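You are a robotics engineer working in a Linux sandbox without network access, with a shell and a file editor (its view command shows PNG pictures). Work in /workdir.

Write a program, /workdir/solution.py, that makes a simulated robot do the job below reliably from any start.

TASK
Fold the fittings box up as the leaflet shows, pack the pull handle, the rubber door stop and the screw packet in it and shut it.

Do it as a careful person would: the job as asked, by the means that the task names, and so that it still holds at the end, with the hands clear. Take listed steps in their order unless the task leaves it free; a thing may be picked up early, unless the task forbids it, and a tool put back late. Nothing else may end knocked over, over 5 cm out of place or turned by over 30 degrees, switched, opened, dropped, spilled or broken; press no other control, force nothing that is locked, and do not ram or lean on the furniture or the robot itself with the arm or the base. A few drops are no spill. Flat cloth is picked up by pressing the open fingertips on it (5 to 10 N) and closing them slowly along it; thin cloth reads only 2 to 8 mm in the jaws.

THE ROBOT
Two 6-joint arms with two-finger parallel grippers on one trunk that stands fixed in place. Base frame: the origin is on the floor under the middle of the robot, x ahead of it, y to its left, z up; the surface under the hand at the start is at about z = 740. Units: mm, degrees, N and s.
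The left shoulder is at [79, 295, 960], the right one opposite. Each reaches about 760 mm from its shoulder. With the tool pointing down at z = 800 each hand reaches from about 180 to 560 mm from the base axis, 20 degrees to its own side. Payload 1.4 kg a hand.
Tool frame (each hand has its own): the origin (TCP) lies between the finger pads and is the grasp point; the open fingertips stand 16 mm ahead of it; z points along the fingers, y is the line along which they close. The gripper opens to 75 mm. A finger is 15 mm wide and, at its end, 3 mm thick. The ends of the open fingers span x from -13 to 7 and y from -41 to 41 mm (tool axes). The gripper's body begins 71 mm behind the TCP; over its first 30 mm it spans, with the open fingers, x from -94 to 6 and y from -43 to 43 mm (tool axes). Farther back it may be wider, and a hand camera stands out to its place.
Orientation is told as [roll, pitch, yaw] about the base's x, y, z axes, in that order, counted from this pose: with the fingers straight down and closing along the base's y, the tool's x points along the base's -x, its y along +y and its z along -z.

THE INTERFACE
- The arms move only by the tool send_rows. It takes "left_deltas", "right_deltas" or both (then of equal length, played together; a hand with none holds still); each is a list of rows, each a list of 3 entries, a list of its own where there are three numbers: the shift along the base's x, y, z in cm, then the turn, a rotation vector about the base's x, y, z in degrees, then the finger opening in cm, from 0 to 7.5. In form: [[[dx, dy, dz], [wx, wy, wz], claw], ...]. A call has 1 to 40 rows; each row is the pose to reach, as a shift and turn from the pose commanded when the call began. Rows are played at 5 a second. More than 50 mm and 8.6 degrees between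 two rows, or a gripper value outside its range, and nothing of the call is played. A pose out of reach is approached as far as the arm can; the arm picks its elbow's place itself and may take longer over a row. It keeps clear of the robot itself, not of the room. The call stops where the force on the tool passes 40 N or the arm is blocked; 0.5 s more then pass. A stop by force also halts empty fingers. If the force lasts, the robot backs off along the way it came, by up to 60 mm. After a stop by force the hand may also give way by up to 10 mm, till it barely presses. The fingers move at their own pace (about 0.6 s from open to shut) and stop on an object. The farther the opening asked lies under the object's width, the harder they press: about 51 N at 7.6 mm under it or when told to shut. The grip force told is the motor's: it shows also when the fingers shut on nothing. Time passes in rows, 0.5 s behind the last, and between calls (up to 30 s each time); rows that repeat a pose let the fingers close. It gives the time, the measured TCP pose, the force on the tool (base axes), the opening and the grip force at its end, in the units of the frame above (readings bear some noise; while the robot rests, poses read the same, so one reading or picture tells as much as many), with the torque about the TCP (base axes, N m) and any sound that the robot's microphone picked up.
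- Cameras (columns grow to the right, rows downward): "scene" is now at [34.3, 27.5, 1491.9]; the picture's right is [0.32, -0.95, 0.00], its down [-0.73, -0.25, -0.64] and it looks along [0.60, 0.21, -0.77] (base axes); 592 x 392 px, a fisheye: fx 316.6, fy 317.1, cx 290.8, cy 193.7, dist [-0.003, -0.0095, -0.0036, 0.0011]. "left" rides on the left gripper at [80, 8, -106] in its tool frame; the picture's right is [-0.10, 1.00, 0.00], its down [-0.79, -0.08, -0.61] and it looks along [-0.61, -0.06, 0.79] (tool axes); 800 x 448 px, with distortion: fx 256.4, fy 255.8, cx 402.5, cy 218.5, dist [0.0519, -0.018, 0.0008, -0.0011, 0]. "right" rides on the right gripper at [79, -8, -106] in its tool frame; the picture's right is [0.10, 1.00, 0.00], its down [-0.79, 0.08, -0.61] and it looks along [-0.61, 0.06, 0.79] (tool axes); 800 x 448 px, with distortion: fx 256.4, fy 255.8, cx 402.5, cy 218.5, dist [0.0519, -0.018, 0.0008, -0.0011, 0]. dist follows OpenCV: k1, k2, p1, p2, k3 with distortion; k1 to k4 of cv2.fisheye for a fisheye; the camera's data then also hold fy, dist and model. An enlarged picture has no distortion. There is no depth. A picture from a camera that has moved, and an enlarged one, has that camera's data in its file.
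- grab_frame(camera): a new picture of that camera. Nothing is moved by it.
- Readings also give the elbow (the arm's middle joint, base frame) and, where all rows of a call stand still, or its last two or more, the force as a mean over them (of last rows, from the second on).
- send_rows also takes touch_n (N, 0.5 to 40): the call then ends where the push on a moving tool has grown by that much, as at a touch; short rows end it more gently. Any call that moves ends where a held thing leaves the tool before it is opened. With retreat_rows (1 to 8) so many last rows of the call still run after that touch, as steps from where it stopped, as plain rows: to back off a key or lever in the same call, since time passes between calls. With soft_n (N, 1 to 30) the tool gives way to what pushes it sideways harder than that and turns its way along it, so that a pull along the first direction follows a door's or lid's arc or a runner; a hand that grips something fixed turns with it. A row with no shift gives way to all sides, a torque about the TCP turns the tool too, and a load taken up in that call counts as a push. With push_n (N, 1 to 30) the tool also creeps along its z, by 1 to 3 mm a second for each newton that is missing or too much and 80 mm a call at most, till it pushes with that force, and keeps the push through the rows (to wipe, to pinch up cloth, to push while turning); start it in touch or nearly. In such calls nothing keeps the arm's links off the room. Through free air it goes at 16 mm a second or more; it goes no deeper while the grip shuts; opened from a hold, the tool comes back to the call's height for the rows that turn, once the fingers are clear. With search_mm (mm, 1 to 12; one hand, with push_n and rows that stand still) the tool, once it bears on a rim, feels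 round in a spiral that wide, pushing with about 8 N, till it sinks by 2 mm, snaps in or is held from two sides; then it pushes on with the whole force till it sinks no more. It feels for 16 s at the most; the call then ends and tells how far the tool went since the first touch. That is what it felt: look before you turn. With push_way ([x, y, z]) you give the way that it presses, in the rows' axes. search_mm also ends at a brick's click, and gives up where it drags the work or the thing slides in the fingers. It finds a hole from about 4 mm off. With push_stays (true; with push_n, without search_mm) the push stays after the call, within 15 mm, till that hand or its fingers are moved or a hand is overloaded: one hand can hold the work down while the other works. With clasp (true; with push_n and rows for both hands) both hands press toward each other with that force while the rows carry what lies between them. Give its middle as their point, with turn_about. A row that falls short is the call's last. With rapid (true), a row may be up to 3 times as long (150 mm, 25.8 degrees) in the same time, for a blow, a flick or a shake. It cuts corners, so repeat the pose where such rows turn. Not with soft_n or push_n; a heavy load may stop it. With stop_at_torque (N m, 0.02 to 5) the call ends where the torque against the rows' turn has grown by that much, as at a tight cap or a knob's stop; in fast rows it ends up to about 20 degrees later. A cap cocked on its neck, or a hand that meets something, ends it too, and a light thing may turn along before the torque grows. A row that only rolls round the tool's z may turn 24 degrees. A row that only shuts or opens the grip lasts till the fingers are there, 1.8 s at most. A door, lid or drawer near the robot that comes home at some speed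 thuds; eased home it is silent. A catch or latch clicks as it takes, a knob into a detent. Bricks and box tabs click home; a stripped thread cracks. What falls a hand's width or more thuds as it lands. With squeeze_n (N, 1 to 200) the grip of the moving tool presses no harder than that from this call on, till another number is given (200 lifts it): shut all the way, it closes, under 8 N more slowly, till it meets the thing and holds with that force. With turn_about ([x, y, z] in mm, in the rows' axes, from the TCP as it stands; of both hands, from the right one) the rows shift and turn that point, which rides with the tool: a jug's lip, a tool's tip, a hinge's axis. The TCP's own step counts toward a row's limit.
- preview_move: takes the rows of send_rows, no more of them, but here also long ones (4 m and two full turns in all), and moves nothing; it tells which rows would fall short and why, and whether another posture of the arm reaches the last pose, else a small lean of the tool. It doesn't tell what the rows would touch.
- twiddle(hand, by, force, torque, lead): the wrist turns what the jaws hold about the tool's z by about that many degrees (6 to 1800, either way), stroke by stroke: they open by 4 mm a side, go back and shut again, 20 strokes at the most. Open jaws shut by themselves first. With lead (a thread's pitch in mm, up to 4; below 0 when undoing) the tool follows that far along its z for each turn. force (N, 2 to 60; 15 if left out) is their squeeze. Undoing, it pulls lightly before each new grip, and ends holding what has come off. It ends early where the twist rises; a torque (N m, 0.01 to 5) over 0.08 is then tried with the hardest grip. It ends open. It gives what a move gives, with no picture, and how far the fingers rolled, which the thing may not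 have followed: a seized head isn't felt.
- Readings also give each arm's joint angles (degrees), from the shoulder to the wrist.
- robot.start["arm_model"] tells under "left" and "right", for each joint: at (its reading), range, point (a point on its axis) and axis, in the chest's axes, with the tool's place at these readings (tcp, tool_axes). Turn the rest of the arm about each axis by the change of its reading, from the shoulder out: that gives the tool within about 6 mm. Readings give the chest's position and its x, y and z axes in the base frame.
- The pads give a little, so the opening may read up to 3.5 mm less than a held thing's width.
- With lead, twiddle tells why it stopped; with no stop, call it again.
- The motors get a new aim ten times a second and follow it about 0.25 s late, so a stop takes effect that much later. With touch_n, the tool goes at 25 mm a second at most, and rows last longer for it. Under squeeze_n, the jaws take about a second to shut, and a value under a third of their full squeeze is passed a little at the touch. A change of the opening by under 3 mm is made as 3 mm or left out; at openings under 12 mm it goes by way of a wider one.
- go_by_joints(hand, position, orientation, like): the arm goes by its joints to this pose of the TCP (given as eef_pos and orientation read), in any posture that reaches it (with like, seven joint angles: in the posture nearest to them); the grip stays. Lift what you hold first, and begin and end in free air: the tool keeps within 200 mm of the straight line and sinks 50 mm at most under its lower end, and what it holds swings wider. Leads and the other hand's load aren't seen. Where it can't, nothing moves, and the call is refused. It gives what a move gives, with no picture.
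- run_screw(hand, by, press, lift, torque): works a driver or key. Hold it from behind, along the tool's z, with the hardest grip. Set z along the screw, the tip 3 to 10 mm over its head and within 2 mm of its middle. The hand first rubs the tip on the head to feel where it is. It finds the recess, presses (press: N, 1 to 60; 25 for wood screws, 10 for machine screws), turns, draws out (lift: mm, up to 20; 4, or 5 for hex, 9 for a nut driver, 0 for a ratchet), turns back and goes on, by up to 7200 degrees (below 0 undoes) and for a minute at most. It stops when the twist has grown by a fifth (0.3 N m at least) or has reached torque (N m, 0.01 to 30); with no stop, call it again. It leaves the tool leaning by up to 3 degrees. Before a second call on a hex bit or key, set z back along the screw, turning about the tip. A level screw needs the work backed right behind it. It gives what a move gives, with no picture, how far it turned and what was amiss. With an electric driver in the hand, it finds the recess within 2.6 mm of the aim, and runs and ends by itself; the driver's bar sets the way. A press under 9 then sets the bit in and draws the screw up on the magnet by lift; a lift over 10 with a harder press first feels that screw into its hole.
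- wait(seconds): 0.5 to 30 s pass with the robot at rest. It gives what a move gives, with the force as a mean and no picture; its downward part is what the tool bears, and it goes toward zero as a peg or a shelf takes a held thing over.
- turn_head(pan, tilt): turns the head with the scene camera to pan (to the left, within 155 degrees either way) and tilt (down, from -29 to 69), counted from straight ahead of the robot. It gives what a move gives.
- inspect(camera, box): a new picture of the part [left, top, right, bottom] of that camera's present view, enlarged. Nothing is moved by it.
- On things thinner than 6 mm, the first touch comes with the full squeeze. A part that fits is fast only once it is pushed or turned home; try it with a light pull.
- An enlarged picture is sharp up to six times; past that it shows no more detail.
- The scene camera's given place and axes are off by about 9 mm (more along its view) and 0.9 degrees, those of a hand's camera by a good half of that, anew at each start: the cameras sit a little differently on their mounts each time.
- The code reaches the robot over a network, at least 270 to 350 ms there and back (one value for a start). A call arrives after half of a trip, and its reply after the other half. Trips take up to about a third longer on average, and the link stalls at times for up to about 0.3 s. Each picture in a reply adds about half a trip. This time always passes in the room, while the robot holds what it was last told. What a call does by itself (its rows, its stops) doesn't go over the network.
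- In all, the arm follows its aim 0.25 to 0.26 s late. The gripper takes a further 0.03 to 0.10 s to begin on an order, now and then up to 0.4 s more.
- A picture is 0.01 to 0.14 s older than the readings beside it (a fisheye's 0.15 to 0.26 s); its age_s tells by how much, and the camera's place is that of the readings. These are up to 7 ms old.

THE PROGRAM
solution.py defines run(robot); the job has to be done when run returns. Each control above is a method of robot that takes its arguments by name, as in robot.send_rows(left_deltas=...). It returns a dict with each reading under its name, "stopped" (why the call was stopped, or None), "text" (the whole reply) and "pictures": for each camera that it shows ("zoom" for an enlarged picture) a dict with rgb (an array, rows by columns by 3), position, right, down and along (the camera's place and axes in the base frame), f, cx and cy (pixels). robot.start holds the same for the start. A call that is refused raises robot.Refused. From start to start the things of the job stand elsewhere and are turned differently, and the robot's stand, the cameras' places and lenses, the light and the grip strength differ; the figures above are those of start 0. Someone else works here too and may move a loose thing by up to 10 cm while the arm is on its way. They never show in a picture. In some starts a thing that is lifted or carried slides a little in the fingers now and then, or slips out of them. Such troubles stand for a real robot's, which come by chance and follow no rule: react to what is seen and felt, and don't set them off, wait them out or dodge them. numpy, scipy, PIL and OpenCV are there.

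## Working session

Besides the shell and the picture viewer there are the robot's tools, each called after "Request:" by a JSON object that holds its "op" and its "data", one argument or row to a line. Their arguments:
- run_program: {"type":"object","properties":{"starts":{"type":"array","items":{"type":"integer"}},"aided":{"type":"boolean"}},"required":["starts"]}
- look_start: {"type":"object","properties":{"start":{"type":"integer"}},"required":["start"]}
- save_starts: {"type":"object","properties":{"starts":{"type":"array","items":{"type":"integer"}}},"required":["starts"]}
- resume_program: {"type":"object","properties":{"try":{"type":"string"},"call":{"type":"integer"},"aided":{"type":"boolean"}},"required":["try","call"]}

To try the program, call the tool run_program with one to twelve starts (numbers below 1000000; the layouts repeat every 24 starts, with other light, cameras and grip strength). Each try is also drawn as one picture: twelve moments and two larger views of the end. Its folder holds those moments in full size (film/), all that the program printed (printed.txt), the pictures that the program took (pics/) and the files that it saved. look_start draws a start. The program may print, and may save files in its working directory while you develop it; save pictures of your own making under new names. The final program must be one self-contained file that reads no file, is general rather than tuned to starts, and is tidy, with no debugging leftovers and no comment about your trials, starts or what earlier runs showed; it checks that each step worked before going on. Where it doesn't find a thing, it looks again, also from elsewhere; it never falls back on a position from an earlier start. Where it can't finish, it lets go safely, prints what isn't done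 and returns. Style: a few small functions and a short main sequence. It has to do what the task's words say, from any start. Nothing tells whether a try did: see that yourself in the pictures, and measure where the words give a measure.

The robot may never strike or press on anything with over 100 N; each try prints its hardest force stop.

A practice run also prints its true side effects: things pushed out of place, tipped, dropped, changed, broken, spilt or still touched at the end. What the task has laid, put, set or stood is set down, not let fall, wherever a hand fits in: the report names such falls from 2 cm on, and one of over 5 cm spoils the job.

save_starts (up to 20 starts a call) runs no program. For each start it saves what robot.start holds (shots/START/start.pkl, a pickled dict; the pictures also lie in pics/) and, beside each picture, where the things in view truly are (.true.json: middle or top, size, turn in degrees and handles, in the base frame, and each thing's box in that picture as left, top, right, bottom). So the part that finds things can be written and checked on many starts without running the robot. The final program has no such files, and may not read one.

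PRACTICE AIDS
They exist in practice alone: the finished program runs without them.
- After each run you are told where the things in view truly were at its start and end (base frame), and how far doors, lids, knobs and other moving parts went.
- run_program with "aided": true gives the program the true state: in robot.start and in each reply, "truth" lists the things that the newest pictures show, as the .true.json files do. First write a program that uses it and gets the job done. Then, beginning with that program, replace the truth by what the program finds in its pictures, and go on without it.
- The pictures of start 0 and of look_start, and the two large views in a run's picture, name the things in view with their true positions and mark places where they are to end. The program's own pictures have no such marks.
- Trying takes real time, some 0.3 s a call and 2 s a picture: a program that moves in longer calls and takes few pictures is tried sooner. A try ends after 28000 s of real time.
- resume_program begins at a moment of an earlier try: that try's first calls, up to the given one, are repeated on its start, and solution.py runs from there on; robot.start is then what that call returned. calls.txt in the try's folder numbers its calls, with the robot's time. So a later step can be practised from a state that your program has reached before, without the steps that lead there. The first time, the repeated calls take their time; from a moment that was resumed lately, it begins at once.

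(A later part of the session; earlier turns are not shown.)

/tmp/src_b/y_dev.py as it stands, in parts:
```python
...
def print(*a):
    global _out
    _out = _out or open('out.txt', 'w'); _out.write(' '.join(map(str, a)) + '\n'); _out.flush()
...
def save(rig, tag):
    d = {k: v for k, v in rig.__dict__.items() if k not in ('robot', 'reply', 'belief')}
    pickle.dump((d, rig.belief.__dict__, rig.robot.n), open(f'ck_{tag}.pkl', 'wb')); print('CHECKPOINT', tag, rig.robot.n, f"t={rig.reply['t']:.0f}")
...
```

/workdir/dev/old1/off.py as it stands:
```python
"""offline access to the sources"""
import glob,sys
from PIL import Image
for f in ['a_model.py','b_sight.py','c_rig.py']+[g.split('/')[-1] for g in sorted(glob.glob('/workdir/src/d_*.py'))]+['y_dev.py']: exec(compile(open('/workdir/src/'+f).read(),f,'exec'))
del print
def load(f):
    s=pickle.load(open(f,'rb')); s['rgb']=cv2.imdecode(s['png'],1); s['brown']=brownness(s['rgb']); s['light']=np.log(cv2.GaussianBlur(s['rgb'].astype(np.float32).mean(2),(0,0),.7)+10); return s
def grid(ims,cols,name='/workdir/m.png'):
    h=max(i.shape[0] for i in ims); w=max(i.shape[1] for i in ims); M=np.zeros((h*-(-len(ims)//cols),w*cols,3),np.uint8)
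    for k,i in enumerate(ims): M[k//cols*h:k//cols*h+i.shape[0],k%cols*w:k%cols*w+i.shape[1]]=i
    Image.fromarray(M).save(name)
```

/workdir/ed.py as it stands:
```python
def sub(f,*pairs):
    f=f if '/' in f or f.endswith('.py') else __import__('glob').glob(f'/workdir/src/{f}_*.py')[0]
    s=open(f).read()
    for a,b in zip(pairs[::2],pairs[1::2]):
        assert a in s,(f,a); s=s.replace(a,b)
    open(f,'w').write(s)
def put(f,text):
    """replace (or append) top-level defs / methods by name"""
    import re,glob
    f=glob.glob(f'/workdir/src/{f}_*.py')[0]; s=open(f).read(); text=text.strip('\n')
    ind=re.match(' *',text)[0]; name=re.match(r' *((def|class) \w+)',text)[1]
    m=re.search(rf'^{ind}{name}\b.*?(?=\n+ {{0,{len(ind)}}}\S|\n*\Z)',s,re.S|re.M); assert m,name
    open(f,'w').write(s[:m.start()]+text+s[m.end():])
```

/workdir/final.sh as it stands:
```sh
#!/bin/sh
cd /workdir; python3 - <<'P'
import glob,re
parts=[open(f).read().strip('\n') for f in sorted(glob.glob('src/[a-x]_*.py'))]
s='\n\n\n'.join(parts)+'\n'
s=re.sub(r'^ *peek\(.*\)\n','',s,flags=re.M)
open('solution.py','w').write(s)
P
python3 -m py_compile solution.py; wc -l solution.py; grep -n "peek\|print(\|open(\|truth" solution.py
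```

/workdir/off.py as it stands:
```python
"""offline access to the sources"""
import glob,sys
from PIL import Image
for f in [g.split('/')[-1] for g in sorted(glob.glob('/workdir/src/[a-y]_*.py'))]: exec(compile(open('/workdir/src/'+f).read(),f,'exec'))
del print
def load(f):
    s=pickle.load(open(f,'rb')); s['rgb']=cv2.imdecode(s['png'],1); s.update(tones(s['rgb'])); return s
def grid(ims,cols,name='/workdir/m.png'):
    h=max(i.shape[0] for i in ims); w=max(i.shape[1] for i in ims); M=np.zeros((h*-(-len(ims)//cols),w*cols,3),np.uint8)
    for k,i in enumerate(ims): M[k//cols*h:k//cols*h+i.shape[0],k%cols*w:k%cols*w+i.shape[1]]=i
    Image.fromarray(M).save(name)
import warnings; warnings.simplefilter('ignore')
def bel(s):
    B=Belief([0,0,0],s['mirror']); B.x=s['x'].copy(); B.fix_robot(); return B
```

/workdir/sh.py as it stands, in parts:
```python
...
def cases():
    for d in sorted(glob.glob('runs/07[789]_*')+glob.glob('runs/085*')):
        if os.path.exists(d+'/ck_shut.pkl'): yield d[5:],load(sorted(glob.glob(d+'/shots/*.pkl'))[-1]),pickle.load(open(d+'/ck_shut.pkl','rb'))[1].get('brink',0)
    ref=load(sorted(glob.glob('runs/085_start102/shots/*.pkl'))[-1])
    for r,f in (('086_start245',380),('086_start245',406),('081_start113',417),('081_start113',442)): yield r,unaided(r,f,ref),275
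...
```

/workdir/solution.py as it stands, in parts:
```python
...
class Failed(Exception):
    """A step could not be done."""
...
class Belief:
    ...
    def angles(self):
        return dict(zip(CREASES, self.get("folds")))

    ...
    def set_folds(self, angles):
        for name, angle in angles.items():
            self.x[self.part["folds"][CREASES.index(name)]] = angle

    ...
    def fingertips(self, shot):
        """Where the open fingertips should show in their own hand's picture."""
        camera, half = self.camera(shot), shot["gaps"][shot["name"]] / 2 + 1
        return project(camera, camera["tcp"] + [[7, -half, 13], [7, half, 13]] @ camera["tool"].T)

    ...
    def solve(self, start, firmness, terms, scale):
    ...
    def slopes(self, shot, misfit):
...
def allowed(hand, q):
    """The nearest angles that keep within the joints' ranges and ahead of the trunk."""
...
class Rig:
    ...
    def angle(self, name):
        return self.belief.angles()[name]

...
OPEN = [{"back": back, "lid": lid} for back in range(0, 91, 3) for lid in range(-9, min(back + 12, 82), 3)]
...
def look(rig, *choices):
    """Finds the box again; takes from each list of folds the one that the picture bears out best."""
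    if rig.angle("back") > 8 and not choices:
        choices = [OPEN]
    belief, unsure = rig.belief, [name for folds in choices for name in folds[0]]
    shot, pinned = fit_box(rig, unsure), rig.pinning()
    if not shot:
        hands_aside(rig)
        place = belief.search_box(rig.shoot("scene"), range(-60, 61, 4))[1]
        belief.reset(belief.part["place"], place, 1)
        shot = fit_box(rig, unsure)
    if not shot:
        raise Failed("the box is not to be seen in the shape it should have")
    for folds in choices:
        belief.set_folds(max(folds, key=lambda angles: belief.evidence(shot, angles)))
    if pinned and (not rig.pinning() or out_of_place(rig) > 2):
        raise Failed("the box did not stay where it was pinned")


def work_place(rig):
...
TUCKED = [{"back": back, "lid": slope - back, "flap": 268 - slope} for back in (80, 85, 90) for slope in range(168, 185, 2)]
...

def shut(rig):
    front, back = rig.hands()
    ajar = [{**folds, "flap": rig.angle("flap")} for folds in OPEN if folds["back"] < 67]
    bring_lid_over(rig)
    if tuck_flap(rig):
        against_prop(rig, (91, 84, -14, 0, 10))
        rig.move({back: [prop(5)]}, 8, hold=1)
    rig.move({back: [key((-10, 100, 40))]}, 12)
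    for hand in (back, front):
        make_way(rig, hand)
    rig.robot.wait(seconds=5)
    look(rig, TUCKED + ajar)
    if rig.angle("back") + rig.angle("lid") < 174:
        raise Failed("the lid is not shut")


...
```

```bash
cd /workdir; python3 - <<'P'
from ed import *
sub('d','''        raise Failed("the box did not stay where it was pinned")
''','''        raise Failed("the box did not stay where it was pinned")
    return shot
''')
sub('g','''def shut(rig):''','''def lid_is_down(rig, ajar):
    """Looks at the lid; its slope is judged once the picture is lined up on the near wall's top edge."""
    shot, evidence = look(rig, TUCKED + ajar), rig.belief.evidence
    shot = max((dict(shot, position=shot["position"] + shift * X) for shift in range(-8, 9)),
               key=lambda view: evidence(view, {"near side": 90}))
    rig.belief.set_folds(max(TUCKED + ajar, key=lambda angles: evidence(shot, angles)))
    return rig.angle("back") + rig.angle("lid") >= 174


def shut(rig):''','''    look(rig, TUCKED + ajar)
    if rig.angle("back") + rig.angle("lid") < 174:
''','''    if not lid_is_down(rig, ajar):
''')
P
cat > /tmp/a.py <<'P'
import sys,types; sys.path.insert(0,'/workdir')
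from sh import *
import off; off.look=off._look
def test(s,br):
    B=bel(s); B.brink=br; rig=types.SimpleNamespace(belief=B,shoot=lambda *a:s,angle=lambda n:B.angles()[n],pinning=lambda:[])
    return bool(lid_is_down(rig,[{**f,'flap':rig.angle('flap')} for f in OPEN if f['back']<67]))
print([test(s,br) for n,s,br in cases() if n in('079_start17','085_start109')], test(load('runs/085_start109/shots/296.pkl'),185))
P
python3 /tmp/a.py; ./final.sh; awk 'length>124' solution.py; cp solution.py /tmp/final_c.py
```

```text
[True, True] False
1649 solution.py
1648:        print(f"Not done from '{step.__name__}' on: {trouble}")
            self.solve(start, firmness, [self.slopes(shots[0], lambda: 2 * (self.fingertips(shots[0]) - found).ravel())], 1000)
        beyond = np.maximum(0, [3 * (24 - q[2]), *(abs(q[3:]) - (82, 82, 105))]).sum() + abs(allowed(grip.hand, q) - q).sum()
```

```bash
cd /workdir; python3 - <<'P'
from ed import *
sub('b','''            self.solve(start, firmness, [self.slopes(shots[0], lambda: 2 * (self.fingertips(shots[0]) - found).ravel())], 1000)''',
'''            term = self.slopes(shots[0], lambda: 2 * (self.fingertips(shots[0]) - found).ravel())
            self.solve(start, firmness, [term], 1000)''')
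sub('e',''' + abs(allowed(grip.hand, q) - q).sum()''','''
        beyond += abs(allowed(grip.hand, q) - q).sum()''')
P
./final.sh; cp solution.py /tmp/final_c.py; rm -rf /tmp/src_c; cp -r src /tmp/src_c
```

```text
1651 solution.py
1650:        print(f"Not done from '{step.__name__}' on: {trouble}")
```

Request:
{"op": "run_program", "data": {
  "starts": [246,247,248,249,250,251,252,253,257]
}}

```text
start 246: the program ran to its end; ended at 982 s after 335 calls; force stops 0; side effects: none; picture: runs/087_start246/film.png
truly, at the start (base frame, mm): fittings box middle [443.0, -149.0, 741.0], turned -4.0 degrees; pull handle middle [544.0, 216.0, 750.0], turned -77.0 degrees; fittings box inside top [443.0, -147.0, 743.0], turned -4.0 degrees; rubber door stop middle [256.0, 159.0, 750.0], turned -69.0 degrees; screw packet middle [472.0, -443.0, 750.0], turned -23.0 degrees; fittings box left lid wing middle [342.0, 59.0, 741.0], turned to 0.0 degrees (shut 90.0, open 0.0); fittings box left back ear middle [325.0, -40.0, 741.0], turned to 0.0 degrees (shut 90.0, open 0.0); fittings box lid middle [457.0, 48.0, 741.0], turned to 0.0 degrees (shut 90.0, open 0.0); fittings box lid flap middle [464.0, 139.0, 741.0], turned to 0.0 degrees (shut 90.0, open 0.0); fittings box left front ear middle [310.0, -242.0, 741.0], turned to -0.0 degrees (shut 90.0, open 0.0); fittings box back wall middle [450.0, -48.0, 741.0], turned to -0.0 degrees (shut 90.0, open 0.0); fittings box left side middle [317.0, -140.0, 741.0], turned to 0.0 degrees (shut 90.0, open 0.0); fittings box front wall middle [436.0, -250.0, 741.0], turned to -0.0 degrees (shut 90.0, open 0.0); fittings box wall top middle [434.0, -278.0, 741.0], turned to -0.0 degrees (shut 90.0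, open 0.0); fittings box inner wall middle [432.0, -305.0, 741.0], turned to -0.0 degrees (shut 90.0, open 0.0); fittings box right lid wing middle [573.0, 43.0, 741.0], turned to 0.0 degrees (shut 90.0, open 0.0)
truly, at the end (base frame, mm): fittings box middle [398.0, -117.0, 741.0], turned -1.0 degrees; rubber door stop middle [340.0, -124.0, 753.0], turned -9.0 degrees; electric cross screwdriver middle [484.0, 420.0, 899.0], turned -90.0 degrees; screw block middle [370.0, 440.0, 750.0], turned -90.0 degrees; nylon wheel middle [300.0, 680.0, 745.0], turned -90.0 degrees; tool block middle [485.0, 420.0, 775.0], turned -90.0 degrees; fittings box wall top middle [397.0, -191.0, 791.0], turned to 87.3 degrees (shut 90.0, open 0.0); nylon wheel middle [300.0, 755.0, 745.0], turned -90.0 degrees; fittings box front wall middle [397.0, -194.0, 766.0], turned to 89.4 degrees (shut 90.0, open 0.0); fittings box inner wall middle [397.0, -187.0, 767.0], turned to 91.9 degrees (shut 90.0, open 0.0); fittings box lid flap middle [397.0, -182.0, 764.0], turned to 84.7 degrees (shut 90.0, open 0.0); fittings box left side middle [296.0, -116.0, 766.0], turned to 89.7 degrees (shut 90.0, open 0.0); fittings box left lid wing middle [301.0, -111.0, 768.0], turned to 90.5 degrees (shut 90.0, open 0.0)
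truly, parts that move: fittings box left lid wing turns from 90 (shut) to 0 (open) degrees: 0 at the start, 0 to 172 on the way, 90.5 at the end; fittings box left back ear turns from 90 (shut) to 0 (open) degrees: 0 at the start, -8.2 to 165.3 on the way, 90.7 at the end; fittings box lid turns from 90 (shut) to 0 (open) degrees: 0 at the start, -0.2 to 95 on the way, 95 at the end; fittings box lid flap turns from 90 (shut) to 0 (open) degrees: 0 at the start, 0 to 107 on the way, 84.7 at the end; fittings box left front ear turns from 90 (shut) to 0 (open) degrees: -0 at the start, -8.2 to 138.6 on the way, 89.6 at the end; fittings box back wall turns from 90 (shut) to 0 (open) degrees: -0 at the start, -0.2 to 90.5 on the way, 87.6 at the end; fittings box left side turns from 90 (shut) to 0 (open) degrees: 0 at the start, 0 to 139.1 on the way, 89.7 at the end; fittings box front wall turns from 90 (shut) to 0 (open) degrees: -0 at the start, -0.1 to 90.6 on the way, 89.4 at the end

start 247: the program ran to its end; ended at 289 s after 111 calls; force stops 0; side effects: none; picture: runs/087_start247/film.png
truly, at the start (base frame, mm): fittings box middle [442.0, -135.0, 741.0], turned 19.0 degrees; pull handle middle [642.0, 202.0, 750.0], turned 2.0 degrees; fittings box inside top [441.0, -134.0, 743.0], turned 19.0 degrees; rubber door stop middle [462.0, 342.0, 750.0], turned -117.0 degrees; screw packet middle [674.0, -352.0, 750.0], turned -164.0 degrees; fittings box left side middle [322.0, -176.0, 741.0], turned to 0.0 degrees (shut 90.0, open 0.0); fittings box lid flap middle [348.0, 138.0, 741.0], turned to 0.0 degrees (shut 90.0, open 0.0); fittings box left front ear middle [356.0, -273.0, 741.0], turned to -0.0 degrees (shut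 90.0, open 0.0); fittings box lid middle [378.0, 51.0, 741.0], turned to -0.0 degrees (shut 90.0, open 0.0); fittings box left lid wing middle [267.0, 16.0, 741.0], turned to 0.0 degrees (shut 90.0, open 0.0); fittings box left back ear middle [290.0, -81.0, 741.0], turned to 0.0 degrees (shut 90.0, open 0.0); fittings box front wall middle [475.0, -231.0, 741.0], turned to -0.0 degrees (shut 90.0, open 0.0); fittings box wall top middle [484.0, -258.0, 741.0], turned to -0.0 degrees (shut 90.0, open 0.0); fittings box inner wall middle [493.0, -283.0, 741.0], turned to -0.0 degrees (shut 90.0, open 0.0); fittings box right lid wing middle [486.0, 92.0, 741.0], turned to 0.0 degrees (shut 90.0, open 0.0); fittings box back wall middle [409.0, -40.0, 741.0], turned to -0.0 degrees (shut 90.0, open 0.0)
truly, at the end (base frame, mm): fittings box middle [396.0, -95.0, 742.0], turned 0.0 degrees; pull handle middle [405.0, 284.0, 750.0], turned 0.0 degrees; fittings box inside top [396.0, -93.0, 743.0], turned 0.0 degrees; rubber door stop middle [462.0, 342.0, 750.0], turned -117.0 degrees; screw packet middle [674.0, -352.0, 750.0], turned -164.0 degrees; hanger screw middle [470.0, 478.0, 762.0], turned 0.0 degrees; hanger screw middle [470.0, 453.0, 762.0], turned 0.0 degrees; screw block middle [470.0, 490.0, 750.0], turned -90.0 degrees; fittings box left front ear middle [288.0, -198.0, 765.0], turned to -0.3 degrees (shut 90.0, open 0.0); electric cross screwdriver middle [584.0, 470.0, 899.0], turned -90.0 degrees; fittings box inner wall middle [396.0, -251.0, 742.0], turned to 0.0 degrees (shut 90.0, open 0.0); way bar (green end pushed in: it drives in; red: o middle [579.0, 470.0, 848.0], slid to 5.0 (shut -5.0, open 5.0); fittings box wall top middle [396.0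, -224.0, 742.0], turned to 0.0 degrees (shut 90.0, open 0.0); nylon wheel middle [400.0, 730.0, 745.0], turned -90.0 degrees; fittings box front wall middle [396.0, -196.0, 742.0], turned to 0.0 degrees (shut 90.0, open 0.0); fittings box lid flap middle [395.0, 194.0, 742.0], turned to 0.0 degrees (shut 90.0, open 0.0)
truly, parts that move: fittings box left side turns from 90 (shut) to 0 (open) degrees: 0 at the start, 0 to 140.9 on the way, 75.7 at the end; fittings box lid flap turns from 90 (shut) to 0 (open) degrees: 0 at the start, 0 to 0 on the way, 0 at the end; fittings box left front ear turns from 90 (shut) to 0 (open) degrees: -0 at the start, -12.4 to 0.1 on the way, -0.3 at the end; fittings box lid turns from 90 (shut) to 0 (open) degrees: -0 at the start, -0 to -0 on the way, -0 at the end; fittings box left lid wing turns from 90 (shut) to 0 (open) degrees: 0 at the start, 0 to 0.1 on the way, 0.1 at the end; fittings box left back ear turns from 90 (shut) to 0 (open) degrees: 0 at the start, -12.4 to 0 on the way, -0.3 at the end; fittings box front wall turns from 90 (shut) to 0 (open) degrees: -0 at the start, -0 to -0 on the way, 0 at the end; fittings box wall top turns from 90 (shut) to 0 (open) degrees: -0 at the start, -0 to -0 on the way, 0 at the end
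Not done from 'fold_sides' on: the box did not stay where it was pinned

start 248: the program ran to its end; ended at 911 s after 320 calls; force stops 0; side effects: none; picture: runs/087_start248/film.png
truly, at the start (base frame, mm): fittings box middle [398.0, -134.0, 741.0], turned -16.0 degrees; pull handle middle [604.0, 216.0, 750.0], turned 54.0 degrees; fittings box inside top [398.0, -132.0, 743.0], turned -16.0 degrees; rubber door stop middle [358.0, 370.0, 750.0], turned -144.0 degrees; screw packet middle [543.0, -359.0, 750.0], turned -170.0 degrees; fittings box left lid wing middle [340.0, 91.0, 741.0], turned to 0.0 degrees (shut 90.0, open 0.0); fittings box lid flap middle [476.0, 145.0, 741.0], turned to 0.0 degrees (shut 90.0, open 0.0); fittings box lid middle [451.0, 56.0, 741.0], turned to 0.0 degrees (shut 90.0, open 0.0); fittings box left front ear middle [249.0, -198.0, 741.0], turned to -0.0 degrees (shut 90.0, open 0.0); fittings box left side middle [276.0, -99.0, 741.0], turned to 0.0 degrees (shut 90.0, open 0.0); fittings box front wall middle [370.0, -231.0, 741.0], turned to -0.0 degrees (shut 90.0, open 0.0); fittings box wall top middle [363.0, -258.0, 741.0], turned to -0.0 degrees (shut 90.0, open 0.0); fittings box left back ear middle [303.0, -3.0, 741.0], turned to 0.0 degrees (shut 90.0, open 0.0); fittings box inner wall middle [355.0, -284.0, 741.0], turned to -0.0 degrees (shut 90.0, open 0.0); fittings box back wall middle [425.0, -36.0, 741.0], turned to -0.0 degrees (shut 90.0, open 0.0); fittings box right lid wing middle [563.0, 28.0, 741.0], turned to 0.0 degrees (shut 90.0, open 0.0)
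truly, at the end (base frame, mm): fittings box middle [406.0, -99.0, 741.0], turned -2.0 degrees; rubber door stop middle [350.0, -107.0, 753.0], turned -146.0 degrees; hanger screw middle [420.0, 453.0, 762.0], turned 0.0 degrees; hanger screw middle [420.0, 478.0, 762.0], turned 0.0 degrees; hanger screw middle [420.0, 503.0, 762.0], turned 0.0 degrees; hanger screw middle [420.0, 528.0, 762.0], turned 0.0 degrees; hub cap middle [350.0, 605.0, 745.0], turned 0.0 degrees; screw block middle [420.0, 490.0, 750.0], turned -90.0 degrees; electric cross screwdriver middle [534.0, 470.0, 899.0], turned -90.0 degrees; electric cross screwdriver shaft middle [535.0, 470.0, 795.0], turned to -0.0 degrees (shut 0.0, open 360.0); tool block middle [535.0, 470.0, 775.0], turned -90.0 degrees; fittings box wall top middle [404.0, -172.0, 791.0], turned to 86.7 degrees (shut 90.0, open 0.0); fittings box front wall middle [404.0, -176.0, 766.0], turned to 89.4 degrees (shut 90.0, open 0.0); fittings box inner wall middle [404.0, -169.0, 767.0], turned to 92.4 degrees (shut 90.0, open 0.0); fittings box lid flap middle [404.0, -164.0, 764.0], turned to 84.6 degrees (shut 90.0, open 0.0); nylon wheel middle [350.0, 805.0, 745.0], turned -90.0 degrees
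truly, parts that move: fittings box left lid wing turns from 90 (shut) to 0 (open) degrees: 0 at the start, 0 to 172 on the way, 89.9 at the end; fittings box lid flap turns from 90 (shut) to 0 (open) degrees: 0 at the start, 0 to 97.4 on the way, 84.6 at the end; fittings box lid turns from 90 (shut) to 0 (open) degrees: 0 at the start, -0.1 to 95.1 on the way, 95.1 at the end; fittings box left front ear turns from 90 (shut) to 0 (open) degrees: -0 at the start, -10.3 to 138.5 on the way, 89.6 at the end; fittings box left side turns from 90 (shut) to 0 (open) degrees: 0 at the start, 0 to 139.8 on the way, 89.7 at the end; fittings box front wall turns from 90 (shut) to 0 (open) degrees: -0 at the start, -0.1 to 90.6 on the way, 89.4 at the end; fittings box wall top turns from 90 (shut) to 0 (open) degrees: -0 at the start, -0.1 to 86.9 on the way, 86.7 at the end; fittings box left back ear turns from 90 (shut) to 0 (open) degrees: 0 at the start, -10.2 to 164 on the way, 89.5 at the end

start 249: the program ran to its end; ended at 916 s after 312 calls; force stops 0; side effects: none; picture: runs/087_start249/film.png
truly, at the start (base frame, mm): fittings box middle [441.0, -26.0, 741.0], turned 14.0 degrees; pull handle middle [314.0, 316.0, 750.0], turned 60.0 degrees; fittings box inside top [440.0, -24.0, 743.0], turned 14.0 degrees; rubber door stop middle [454.0, 457.0, 750.0], turned -16.0 degrees; screw packet middle [500.0, -251.0, 750.0], turned 124.0 degrees; fittings box left side middle [318.0, -57.0, 741.0], turned to 0.0 degrees (shut 90.0, open 0.0); fittings box left front ear middle [344.0, -156.0, 741.0], turned to -0.0 degrees (shut 90.0, open 0.0); fittings box lid flap middle [370.0, 254.0, 741.0], turned to 0.0 degrees (shut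 90.0, open 0.0); fittings box left back ear middle [294.0, 41.0, 741.0], turned to 0.0 degrees (shut 90.0, open 0.0); fittings box lid middle [392.0, 165.0, 741.0], turned to 0.0 degrees (shut 90.0, open 0.0); fittings box front wall middle [466.0, -124.0, 741.0], turned to -0.0 degrees (shut 90.0, open 0.0); fittings box back wall middle [416.0, 72.0, 741.0], turned to -0.0 degrees (shut 90.0, open 0.0); fittings box left lid wing middle [279.0, 140.0, 741.0], turned to 0.0 degrees (shut 90.0, open 0.0); fittings box wall top middle [472.0, -151.0, 741.0], turned to -0.0 degrees (shut 90.0, open 0.0); fittings box inner wall middle [479.0, -178.0, 741.0], turned to -0.0 degrees (shut 90.0, open 0.0); fittings box right lid wing middle [503.0, 197.0, 741.0], turned to 0.0 degrees (shut 90.0, open 0.0)
truly, at the end (base frame, mm): fittings box middle [387.0, -91.0, 741.0], turned 1.0 degrees; rubber door stop middle [327.0, -101.0, 753.0], turned -2.0 degrees; hanger screw middle [420.0, 553.0, 762.0], turned 0.0 degrees; hanger screw middle [420.0, 578.0, 762.0], turned 0.0 degrees; hanger screw middle [420.0, 603.0, 762.0], turned 0.0 degrees; screw block middle [420.0, 590.0, 750.0], turned -90.0 degrees; electric cross screwdriver middle [534.0, 570.0, 899.0], turned -90.0 degrees; hanger screw middle [420.0, 628.0, 762.0], turned 0.0 degrees; way bar (green end pushed in: it drives in; red: o middle [529.0, 570.0, 848.0], slid to 5.0 (shut -5.0, open 5.0); electric cross screwdriver shaft middle [535.0, 570.0, 795.0], turned to -0.0 degrees (shut 0.0, open 360.0); fittings box wall top middle [387.0, -164.0, 791.0], turned to 88.0 degrees (shut 90.0, open 0.0); tool block middle [535.0, 570.0, 775.0], turned -90.0 degrees; fittings box front wall middle [387.0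, -168.0, 766.0], turned to 89.4 degrees (shut 90.0, open 0.0); fittings box inner wall middle [387.0, -160.0, 767.0], turned to 91.2 degrees (shut 90.0, open 0.0); fittings box lid flap middle [387.0, -156.0, 764.0], turned to 84.9 degrees (shut 90.0, open 0.0)
truly, parts that move: fittings box left side turns from 90 (shut) to 0 (open) degrees: 0 at the start, 0 to 140.1 on the way, 89.6 at the end; fittings box left front ear turns from 90 (shut) to 0 (open) degrees: -0 at the start, -11.2 to 138.7 on the way, 89.6 at the end; fittings box lid flap turns from 90 (shut) to 0 (open) degrees: 0 at the start, 0 to 101.5 on the way, 84.9 at the end; fittings box left back ear turns from 90 (shut) to 0 (open) degrees: 0 at the start, -11.2 to 164.1 on the way, 89.5 at the end; fittings box lid turns from 90 (shut) to 0 (open) degrees: 0 at the start, -0.1 to 94.8 on the way, 94.8 at the end; fittings box front wall turns from 90 (shut) to 0 (open) degrees: -0 at the start, -0.1 to 90.6 on the way, 89.4 at the end; fittings box back wall turns from 90 (shut) to 0 (open) degrees: -0 at the start, -0.1 to 90.6 on the way, 87.6 at the end; fittings box left lid wing turns from 90 (shut) to 0 (open) degrees: 0 at the start, 0 to 172 on the way, 90.3 at the end

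start 250: the program ran to its end; ended at 889 s after 310 calls; force stops 1, the hardest at 40 N; side effects: none; picture: runs/087_start250/film.png
truly, at the start (base frame, mm): fittings box middle [383.0, -77.0, 741.0], turned -162.0 degrees; pull handle middle [435.0, 369.0, 750.0], turned -20.0 degrees; fittings box inside top [384.0, -78.0, 743.0], turned -162.0 degrees; rubber door stop middle [229.0, 414.0, 750.0], turned 108.0 degrees; screw packet middle [755.0, -298.0, 750.0], turned 87.0 degrees; fittings box right side middle [263.0, -115.0, 741.0], turned to 0.0 degrees (shut 90.0, open 0.0); fittings box front wall middle [352.0, 20.0, 741.0], turned to -0.0 degrees (shut 90.0, open 0.0); fittings box right front ear middle [232.0, -17.0, 741.0], turned to -0.0 degrees (shut 90.0, open 0.0); fittings box back wall middle [414.0, -173.0, 741.0], turned to -0.0 degrees (shut 90.0, open 0.0); fittings box wall top middle [344.0, 46.0, 741.0], turned to -0.0 degrees (shut 90.0, open 0.0); fittings box right back ear middle [294.0, -211.0, 741.0], turned to 0.0 degrees (shut 90.0, open 0.0); fittings box inner wall middle [336.0, 73.0, 741.0], turned to -0.0 degrees (shut 90.0, open 0.0); fittings box left side middle [503.0, -38.0, 741.0], turned to 0.0 degrees (shut 90.0, open 0.0); fittings box left front ear middle [472.0, 59.0, 741.0], turned to -0.0 degrees (shut 90.0, open 0.0); fittings box left back ear middle [534.0, -134.0, 741.0], turned to 0.0 degrees (shut 90.0, open 0.0); fittings box lid middle [443.0, -265.0, 741.0], turned to 0.0 degrees (shut 90.0, open 0.0)
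truly, at the end (base frame, mm): fittings box middle [404.0, 100.0, 741.0], turned -179.0 degrees; rubber door stop middle [340.0, 114.0, 753.0], turned 35.0 degrees; electric cross screwdriver middle [484.0, 520.0, 899.0], turned -90.0 degrees; hanger screw middle [370.0, 578.0, 762.0], turned 0.0 degrees; screw block middle [370.0, 540.0, 750.0], turned -90.0 degrees; way bar (green end pushed in: it drives in; red: o middle [479.0, 520.0, 848.0], slid to 5.0 (shut -5.0, open 5.0); hub cap middle [300.0, 655.0, 745.0], turned 0.0 degrees; electric cross screwdriver shaft middle [485.0, 520.0, 795.0], turned to -0.0 degrees (shut 0.0, open 360.0); tool block middle [485.0, 520.0, 775.0], turned -90.0 degrees; fittings box wall top middle [402.0, 174.0, 791.0], turned to 88.5 degrees (shut 90.0, open 0.0); fittings box front wall middle [402.0, 177.0, 766.0], turned to 89.4 degrees (shut 90.0, open 0.0); nylon wheel middle [300.0, 780.0, 745.0], turned -90.0 degrees; fittings box inner wall middle [403.0, 170.0, 767.0], turned to 90.7 degrees (shut 90.0, open 0.0); fittings box lid flap middle [403.0, 166.0, 764.0], turned to 84.6 degrees (shut 90.0, open 0.0); fittings box right side middle [303.0, 98.0, 766.0], turned to 89.7 degrees (shut 90.0, open 0.0); fittings box right lid wing middle [308.0, 93.0, 768.0], turned to 90.8 degrees (shut 90.0, open 0.0)
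truly, parts that move: fittings box right side turns from 90 (shut) to 0 (open) degrees: 0 at the start, 0 to 139 on the way, 89.7 at the end; fittings box front wall turns from 90 (shut) to 0 (open) degrees: -0 at the start, -0.1 to 92.9 on the way, 89.4 at the end; fittings box right front ear turns from 90 (shut) to 0 (open) degrees: -0 at the start, -7.9 to 140.6 on the way, 89.6 at the end; fittings box back wall turns from 90 (shut) to 0 (open) degrees: -0 at the start, -0.1 to 90.5 on the way, 87.6 at the end; fittings box wall top turns from 90 (shut) to 0 (open) degrees: -0 at the start, -0 to 97.4 on the way, 88.5 at the end; fittings box right back ear turns from 90 (shut) to 0 (open) degrees: 0 at the start, -7.8 to 164.9 on the way, 89.6 at the end; fittings box inner wall turns from 90 (shut) to 0 (open) degrees: -0 at the start, -0.1 to 107.1 on the way, 90.7 at the end; fittings box left side turns from 90 (shut) to 0 (open) degrees: 0 at the start, 0 to 137.2 on the way, 89.7 at the end

start 251: the program ran to its end; ended at 961 s after 329 calls; force stops 0; side effects: none; picture: runs/087_start251/film.png
truly, at the start (base frame, mm): fittings box middle [296.0, 37.0, 741.0], turned 13.0 degrees; pull handle middle [593.0, 356.0, 750.0], turned -10.0 degrees; fittings box inside top [296.0, 38.0, 743.0], turned 13.0 degrees; rubber door stop middle [417.0, 352.0, 750.0], turned -99.0 degrees; screw packet middle [410.0, -292.0, 750.0], turned 19.0 degrees; fittings box right lid wing middle [363.0, 258.0, 741.0], turned to 0.0 degrees (shut 90.0, open 0.0); fittings box lid middle [251.0, 229.0, 741.0], turned to 0.0 degrees (shut 90.0, open 0.0); fittings box lid flap middle [230.0, 318.0, 741.0], turned to 0.0 degrees (shut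 90.0, open 0.0); fittings box right back ear middle [396.0, 164.0, 741.0], turned to 0.0 degrees (shut 90.0, open 0.0); fittings box back wall middle [273.0, 135.0, 741.0], turned to -0.0 degrees (shut 90.0, open 0.0); fittings box front wall middle [319.0, -62.0, 741.0], turned to -0.0 degrees (shut 90.0, open 0.0); fittings box wall top middle [326.0, -89.0, 741.0], turned to -0.0 degrees (shut 90.0, open 0.0); fittings box left front ear middle [197.0, -92.0, 741.0], turned to -0.0 degrees (shut 90.0, open 0.0); fittings box inner wall middle [332.0, -116.0, 741.0], turned to -0.0 degrees (shut 90.0, open 0.0); fittings box left lid wing middle [138.0, 205.0, 741.0], turned to 0.0 degrees (shut 90.0, open 0.0); fittings box left side middle [173.0, 8.0, 741.0], turned to 0.0 degrees (shut 90.0, open 0.0)
truly, at the end (base frame, mm): fittings box middle [396.0, -86.0, 741.0], turned 0.0 degrees; rubber door stop middle [333.0, -93.0, 753.0], turned -115.0 degrees; electric cross screwdriver middle [434.0, 520.0, 899.0], turned -90.0 degrees; hanger screw middle [320.0, 503.0, 762.0], turned 0.0 degrees; way bar (green end pushed in: it drives in; red: o middle [429.0, 520.0, 848.0], slid to 5.0 (shut -5.0, open 5.0); screw block middle [320.0, 540.0, 750.0], turned -90.0 degrees; electric cross screwdriver shaft middle [435.0, 520.0, 795.0], turned to -0.0 degrees (shut 0.0, open 360.0); tool block middle [435.0, 520.0, 775.0], turned -90.0 degrees; fittings box wall top middle [396.0, -159.0, 791.0], turned to 88.1 degrees (shut 90.0, open 0.0); fittings box front wall middle [396.0, -163.0, 766.0], turned to 89.4 degrees (shut 90.0, open 0.0); fittings box inner wall middle [396.0, -156.0, 767.0], turned to 91.0 degrees (shut 90.0, open 0.0); fittings box lid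 flap middle [396.0, -151.0, 764.0], turned to 84.6 degrees (shut 90.0, open 0.0)
truly, parts that move: fittings box right lid wing turns from 90 (shut) to 0 (open) degrees: 0 at the start, 0 to 172 on the way, 90.9 at the end; fittings box lid turns from 90 (shut) to 0 (open) degrees: 0 at the start, -0.1 to 95 on the way, 95 at the end; fittings box lid flap turns from 90 (shut) to 0 (open) degrees: 0 at the start, 0 to 108.1 on the way, 84.6 at the end; fittings box right back ear turns from 90 (shut) to 0 (open) degrees: 0 at the start, -5.6 to 163.5 on the way, 89.6 at the end; fittings box back wall turns from 90 (shut) to 0 (open) degrees: -0 at the start, -0.1 to 90.5 on the way, 87.6 at the end; fittings box front wall turns from 90 (shut) to 0 (open) degrees: -0 at the start, -0.1 to 90.5 on the way, 89.4 at the end; fittings box wall top turns from 90 (shut) to 0 (open) degrees: -0 at the start, -0 to 90.4 on the way, 88.1 at the end; fittings box left front ear turns from 90 (shut) to 0 (open) degrees: -0 at the start, -12.3 to 140.9 on the way, 89.6 at the end

start 252: the program ran to its end; ended at 932 s after 318 calls; force stops 0; side effects: none; picture: runs/087_start252/film.png
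truly, at the start (base frame, mm): fittings box middle [447.0, -42.0, 741.0], turned 2.0 degrees; pull handle middle [635.0, 328.0, 750.0], turned 116.0 degrees; fittings box inside top [447.0, -41.0, 743.0], turned 2.0 degrees; rubber door stop middle [421.0, 350.0, 750.0], turned -3.0 degrees; screw packet middle [433.0, -299.0, 750.0], turned 149.0 degrees; fittings box left front ear middle [325.0, -149.0, 741.0], turned to -0.0 degrees (shut 90.0, open 0.0); fittings box left side middle [321.0, -47.0, 741.0], turned to 0.0 degrees (shut 90.0, open 0.0); fittings box front wall middle [451.0, -144.0, 741.0], turned to -0.0 degrees (shut 90.0, open 0.0); fittings box wall top middle [452.0, -171.0, 741.0], turned to -0.0 degrees (shut 90.0, open 0.0); fittings box left back ear middle [317.0, 54.0, 741.0], turned to 0.0 degrees (shut 90.0, open 0.0); fittings box inner wall middle [453.0, -199.0, 741.0], turned to -0.0 degrees (shut 90.0, open 0.0); hanger screw middle [420.0, 503.0, 762.0], turned 0.0 degrees; hanger screw middle [420.0, 528.0, 762.0], turned 0.0 degrees; hanger screw middle [420.0, 553.0, 762.0], turned 0.0 degrees; electric cross screwdriver middle [534.0, 520.0, 899.0], turned -90.0 degrees; hanger screw middle [420.0, 578.0, 762.0], turned 0.0 degrees
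truly, at the end (base frame, mm): fittings box middle [401.0, -92.0, 741.0], turned 0.0 degrees; rubber door stop middle [339.0, -100.0, 753.0], turned -19.0 degrees; hanger screw middle [420.0, 503.0, 762.0], turned 0.0 degrees; hanger screw middle [420.0, 528.0, 762.0], turned 0.0 degrees; hanger screw middle [420.0, 553.0, 762.0], turned 0.0 degrees; electric cross screwdriver middle [534.0, 520.0, 899.0], turned -90.0 degrees; hanger screw middle [420.0, 578.0, 762.0], turned 0.0 degrees; screw block middle [420.0, 540.0, 750.0], turned -90.0 degrees; way bar (green end pushed in: it drives in; red: o middle [529.0, 520.0, 848.0], slid to 5.0 (shut -5.0, open 5.0); tool block middle [535.0, 520.0, 775.0], turned -90.0 degrees; fittings box wall top middle [401.0, -166.0, 791.0], turned to 87.8 degrees (shut 90.0, open 0.0); nylon wheel middle [350.0, 780.0, 745.0], turned -90.0 degrees; fittings box front wall middle [401.0, -169.0, 766.0], turned to 89.4 degrees (shut 90.0, open 0.0); fittings box inner wall middle [401.0, -162.0, 767.0], turned to 91.4 degrees (shut 90.0, open 0.0); fittings box lid flap middle [401.0, -158.0, 764.0], turned to 84.9 degrees (shut 90.0, open 0.0)
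truly, parts that move: fittings box left front ear turns from 90 (shut) to 0 (open) degrees: -0 at the start, -11.4 to 139.9 on the way, 89.6 at the end; fittings box left side turns from 90 (shut) to 0 (open) degrees: 0 at the start, 0 to 140.3 on the way, 89.6 at the end; fittings box front wall turns from 90 (shut) to 0 (open) degrees: -0 at the start, -0.1 to 90.5 on the way, 89.4 at the end; fittings box wall top turns from 90 (shut) to 0 (open) degrees: -0 at the start, -0.1 to 90 on the way, 87.8 at the end; fittings box left back ear turns from 90 (shut) to 0 (open) degrees: 0 at the start, -11.4 to 163.9 on the way, 89.5 at the end; fittings box inner wall turns from 90 (shut) to 0 (open) degrees: -0 at the start, -0.1 to 108.1 on the way, 91.4 at the end; way bar (green end pushed in: it drives in; red: o slides from -5 (shut) to 5 (open) mm: 5 at the start, 5 to 5 on the way, 5 at the end; electric cross screwdriver shaft turns from 0 (shut) to 360 (open) degrees: -0 at the start, -0 to -0 on the way, -0 at the end

start 253: the program ran to its end; ended at 738 s after 250 calls; force stops 0; side effects: none; picture: runs/087_start253/film.png
truly, at the start (base frame, mm): fittings box middle [411.0, -31.0, 741.0], turned 157.0 degrees; pull handle middle [513.0, 295.0, 750.0], turned 158.0 degrees; fittings box inside top [410.0, -32.0, 743.0], turned 157.0 degrees; rubber door stop middle [498.0, 194.0, 750.0], turned 140.0 degrees; screw packet middle [404.0, -429.0, 750.0], turned 107.0 degrees; fittings box right front ear middle [335.0, 113.0, 741.0], turned to -0.0 degrees (shut 90.0, open 0.0); fittings box back wall middle [371.0, -124.0, 741.0], turned to -0.0 degrees (shut 90.0, open 0.0); fittings box lid middle [333.0, -212.0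, 741.0], turned to 0.0 degrees (shut 90.0, open 0.0); fittings box right side middle [295.0, 19.0, 741.0], turned to 0.0 degrees (shut 90.0, open 0.0); fittings box left lid wing middle [439.0, -261.0, 741.0], turned to 0.0 degrees (shut 90.0, open 0.0); fittings box left back ear middle [487.0, -173.0, 741.0], turned to 0.0 degrees (shut 90.0, open 0.0); fittings box right lid wing middle [226.0, -170.0, 741.0], turned to 0.0 degrees (shut 90.0, open 0.0); fittings box right back ear middle [255.0, -74.0, 741.0], turned to 0.0 degrees (shut 90.0, open 0.0); fittings box lid flap middle [297.0, -296.0, 741.0], turned to 0.0 degrees (shut 90.0, open 0.0); fittings box front wall middle [451.0, 62.0, 741.0], turned to -0.0 degrees (shut 90.0, open 0.0); fittings box wall top middle [462.0, 88.0, 741.0], turned to -0.0 degrees (shut 90.0, open 0.0)
truly, at the end (base frame, mm): fittings box middle [393.0, 63.0, 742.0], turned -179.0 degrees; pull handle middle [513.0, 295.0, 750.0], turned 158.0 degrees; fittings box inside top [393.0, 61.0, 743.0], turned -179.0 degrees; rubber door stop middle [299.0, 297.0, 750.0], turned 155.0 degrees; screw packet middle [404.0, -429.0, 750.0], turned 107.0 degrees; electric cross screwdriver middle [484.0, 420.0, 899.0], turned -90.0 degrees; screw block middle [370.0, 440.0, 750.0], turned -90.0 degrees; nylon wheel middle [300.0, 680.0, 745.0], turned -90.0 degrees; tool block middle [485.0, 420.0, 775.0], turned -90.0 degrees; nylon wheel middle [300.0, 755.0, 745.0], turned -90.0 degrees; fittings box lid flap middle [397.0, -226.0, 742.0], turned to 0.1 degrees (shut 90.0, open 0.0); fittings box right lid wing middle [280.0, -139.0, 742.0], turned to 0.2 degrees (shut 90.0, open 0.0); fittings box wall top middle [392.0,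 136.0, 791.0], turned to 87.9 degrees (shut 90.0, open 0.0); fittings box front wall middle [392.0, 140.0, 766.0], turned to 89.4 degrees (shut 90.0, open 0.0)
truly, parts that move: fittings box right front ear turns from 90 (shut) to 0 (open) degrees: -0 at the start, -7.4 to 139.4 on the way, 89.6 at the end; fittings box back wall turns from 90 (shut) to 0 (open) degrees: -0 at the start, -0.1 to 0.5 on the way, -0 at the end; fittings box lid turns from 90 (shut) to 0 (open) degrees: 0 at the start, 0 to 0.1 on the way, 0 at the end; fittings box right side turns from 90 (shut) to 0 (open) degrees: 0 at the start, 0 to 138.7 on the way, 89.1 at the end; fittings box left lid wing turns from 90 (shut) to 0 (open) degrees: 0 at the start, 0 to 87.3 on the way, 67.4 at the end; fittings box left back ear turns from 90 (shut) to 0 (open) degrees: 0 at the start, -7.9 to 163.5 on the way, 87.3 at the end; fittings box right lid wing turns from 90 (shut) to 0 (open) degrees: 0 at the start, 0 to 0.2 on the way, 0.2 at the end; fittings box right back ear turns from 90 (shut) to 0 (open) degrees: 0 at the start, -7.4 to 163.7 on the way, 87.9 at the end
Not done from 'fold_wings' on: the far wing does not stay up

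start 257: the program ran to its end; ended at 994 s after 337 calls; force stops 0; side effects: none; picture: runs/087_start257/film.png
truly, at the start (base frame, mm): fittings box middle [441.0, -1.0, 741.0], turned 2.0 degrees; pull handle middle [502.0, 387.0, 750.0], turned -7.0 degrees; fittings box inside top [441.0, 1.0, 743.0], turned 2.0 degrees; rubber door stop middle [602.0, 300.0, 750.0], turned -16.0 degrees; screw packet middle [683.0, -268.0, 750.0], turned 134.0 degrees; fittings box left front ear middle [320.0, -109.0, 741.0], turned to -0.0 degrees (shut 90.0, open 0.0); fittings box left side middle [315.0, -6.0, 741.0], turned to 0.0 degrees (shut 90.0, open 0.0); fittings box front wall middle [445.0, -102.0, 741.0], turned to -0.0 degrees (shut 90.0, open 0.0); fittings box wall top middle [447.0, -130.0, 741.0], turned to -0.0 degrees (shut 90.0, open 0.0); fittings box inner wall middle [448.0, -157.0, 741.0], turned to -0.0 degrees (shut 90.0, open 0.0); fittings box left lid wing middle [317.0, 194.0, 741.0], turned to 0.0 degrees (shut 90.0, open 0.0); fittings box left back ear middle [311.0, 94.0, 741.0], turned to 0.0 degrees (shut 90.0, open 0.0); fittings box lid middle [433.0, 196.0, 741.0], turned to 0.0 degrees (shut 90.0, open 0.0); fittings box back wall middle [437.0, 100.0, 741.0], turned to -0.0 degrees (shut 90.0, open 0.0); fittings box lid flap middle [429.0, 288.0, 741.0], turned to 0.0 degrees (shut 90.0, open 0.0); fittings box right front ear middle [571.0, -98.0, 741.0], turned to -0.0 degrees (shut 90.0, open 0.0)
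truly, at the end (base frame, mm): fittings box middle [389.0, -98.0, 741.0], turned -2.0 degrees; rubber door stop middle [326.0, -101.0, 753.0], turned -32.0 degrees; screw block middle [470.0, 590.0, 750.0], turned -90.0 degrees; electric cross screwdriver middle [584.0, 570.0, 899.0], turned -90.0 degrees; fittings box wall top middle [386.0, -171.0, 791.0], turned to 86.7 degrees (shut 90.0, open 0.0); fittings box front wall middle [386.0, -174.0, 766.0], turned to 89.4 degrees (shut 90.0, open 0.0); fittings box inner wall middle [386.0, -167.0, 767.0], turned to 92.5 degrees (shut 90.0, open 0.0); fittings box lid flap middle [386.0, -163.0, 764.0], turned to 84.6 degrees (shut 90.0, open 0.0); tool block middle [585.0, 570.0, 775.0], turned -90.0 degrees
truly, parts that move: fittings box left front ear turns from 90 (shut) to 0 (open) degrees: -0 at the start, -7 to 140.2 on the way, 89.6 at the end; fittings box left side turns from 90 (shut) to 0 (open) degrees: 0 at the start, 0 to 138.5 on the way, 89.7 at the end; fittings box front wall turns from 90 (shut) to 0 (open) degrees: -0 at the start, -0.1 to 91.5 on the way, 89.4 at the end; fittings box wall top turns from 90 (shut) to 0 (open) degrees: -0 at the start, -0.1 to 86.7 on the way, 86.7 at the end; fittings box inner wall turns from 90 (shut) to 0 (open) degrees: -0 at the start, -0 to 109.1 on the way, 92.5 at the end; fittings box left lid wing turns from 90 (shut) to 0 (open) degrees: 0 at the start, 0 to 172 on the way, 90.5 at the end; fittings box left back ear turns from 90 (shut) to 0 (open) degrees: 0 at the start, -7 to 163.4 on the way, 89.5 at the end; fittings box lid turns from 90 (shut) to 0 (open) degrees: 0 at the start, -0.1 to 95.1 on the way, 95 at the end
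```

```bash
cd /workdir; cat > zs.py <<'P'
"""zs.py cols width run:from:to ... : the program's zoom pictures"""
import glob,sys,numpy as np,cv2
from PIL import Image
c,w=map(int,sys.argv[1:3]); ims=[]
for a in sys.argv[3:]:
    r,i,j=a.split(':')
    for f in sorted(glob.glob(f'runs/{r}/pics/*_zoom.png'))[int(i):int(j) if j else None]:
        im=cv2.resize(np.array(Image.open(f).convert('RGB')),(w,w*3//4),interpolation=cv2.INTER_AREA)[:w*5//8].copy(); cv2.putText(im,f.split('/')[-1][:3],(3,16),0,.5,(255,255,0),2); ims.append(im)
ims+=[ims[0]*0]*(-len(ims)%c)
Image.fromarray(np.vstack([np.hstack(ims[k:k+c]) for k in range(0,len(ims),c)])).save('m.png')
P
for r in 087_start247 087_start253; do tail -80 runs/$r/calls.txt | grep -v send_rows | awk '{printf "%s:%s ",$1,$4}'; echo; done; python3 zs.py 5 300 087_start247:-10: 087_start253:-12:-7
```

```text
32:grab_frame 34:grab_frame 43:inspect 44:grab_frame 45:inspect 46:inspect 47:grab_frame 52:inspect 57:inspect 62:inspect 65:inspect 76:inspect 87:inspect 90:grab_frame 91:inspect 92:inspect 93:grab_frame 94:inspect 97:inspect 100:grab_frame 101:inspect 102:inspect 103:grab_frame 104:inspect 107:inspect 110:grab_frame 111:inspect 
179:inspect 182:inspect 196:inspect 201:inspect 206:inspect 209:inspect 212:inspect 217:inspect 222:inspect 227:inspect 230:inspect 233:inspect 238:inspect 243:inspect 248:inspect 
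```

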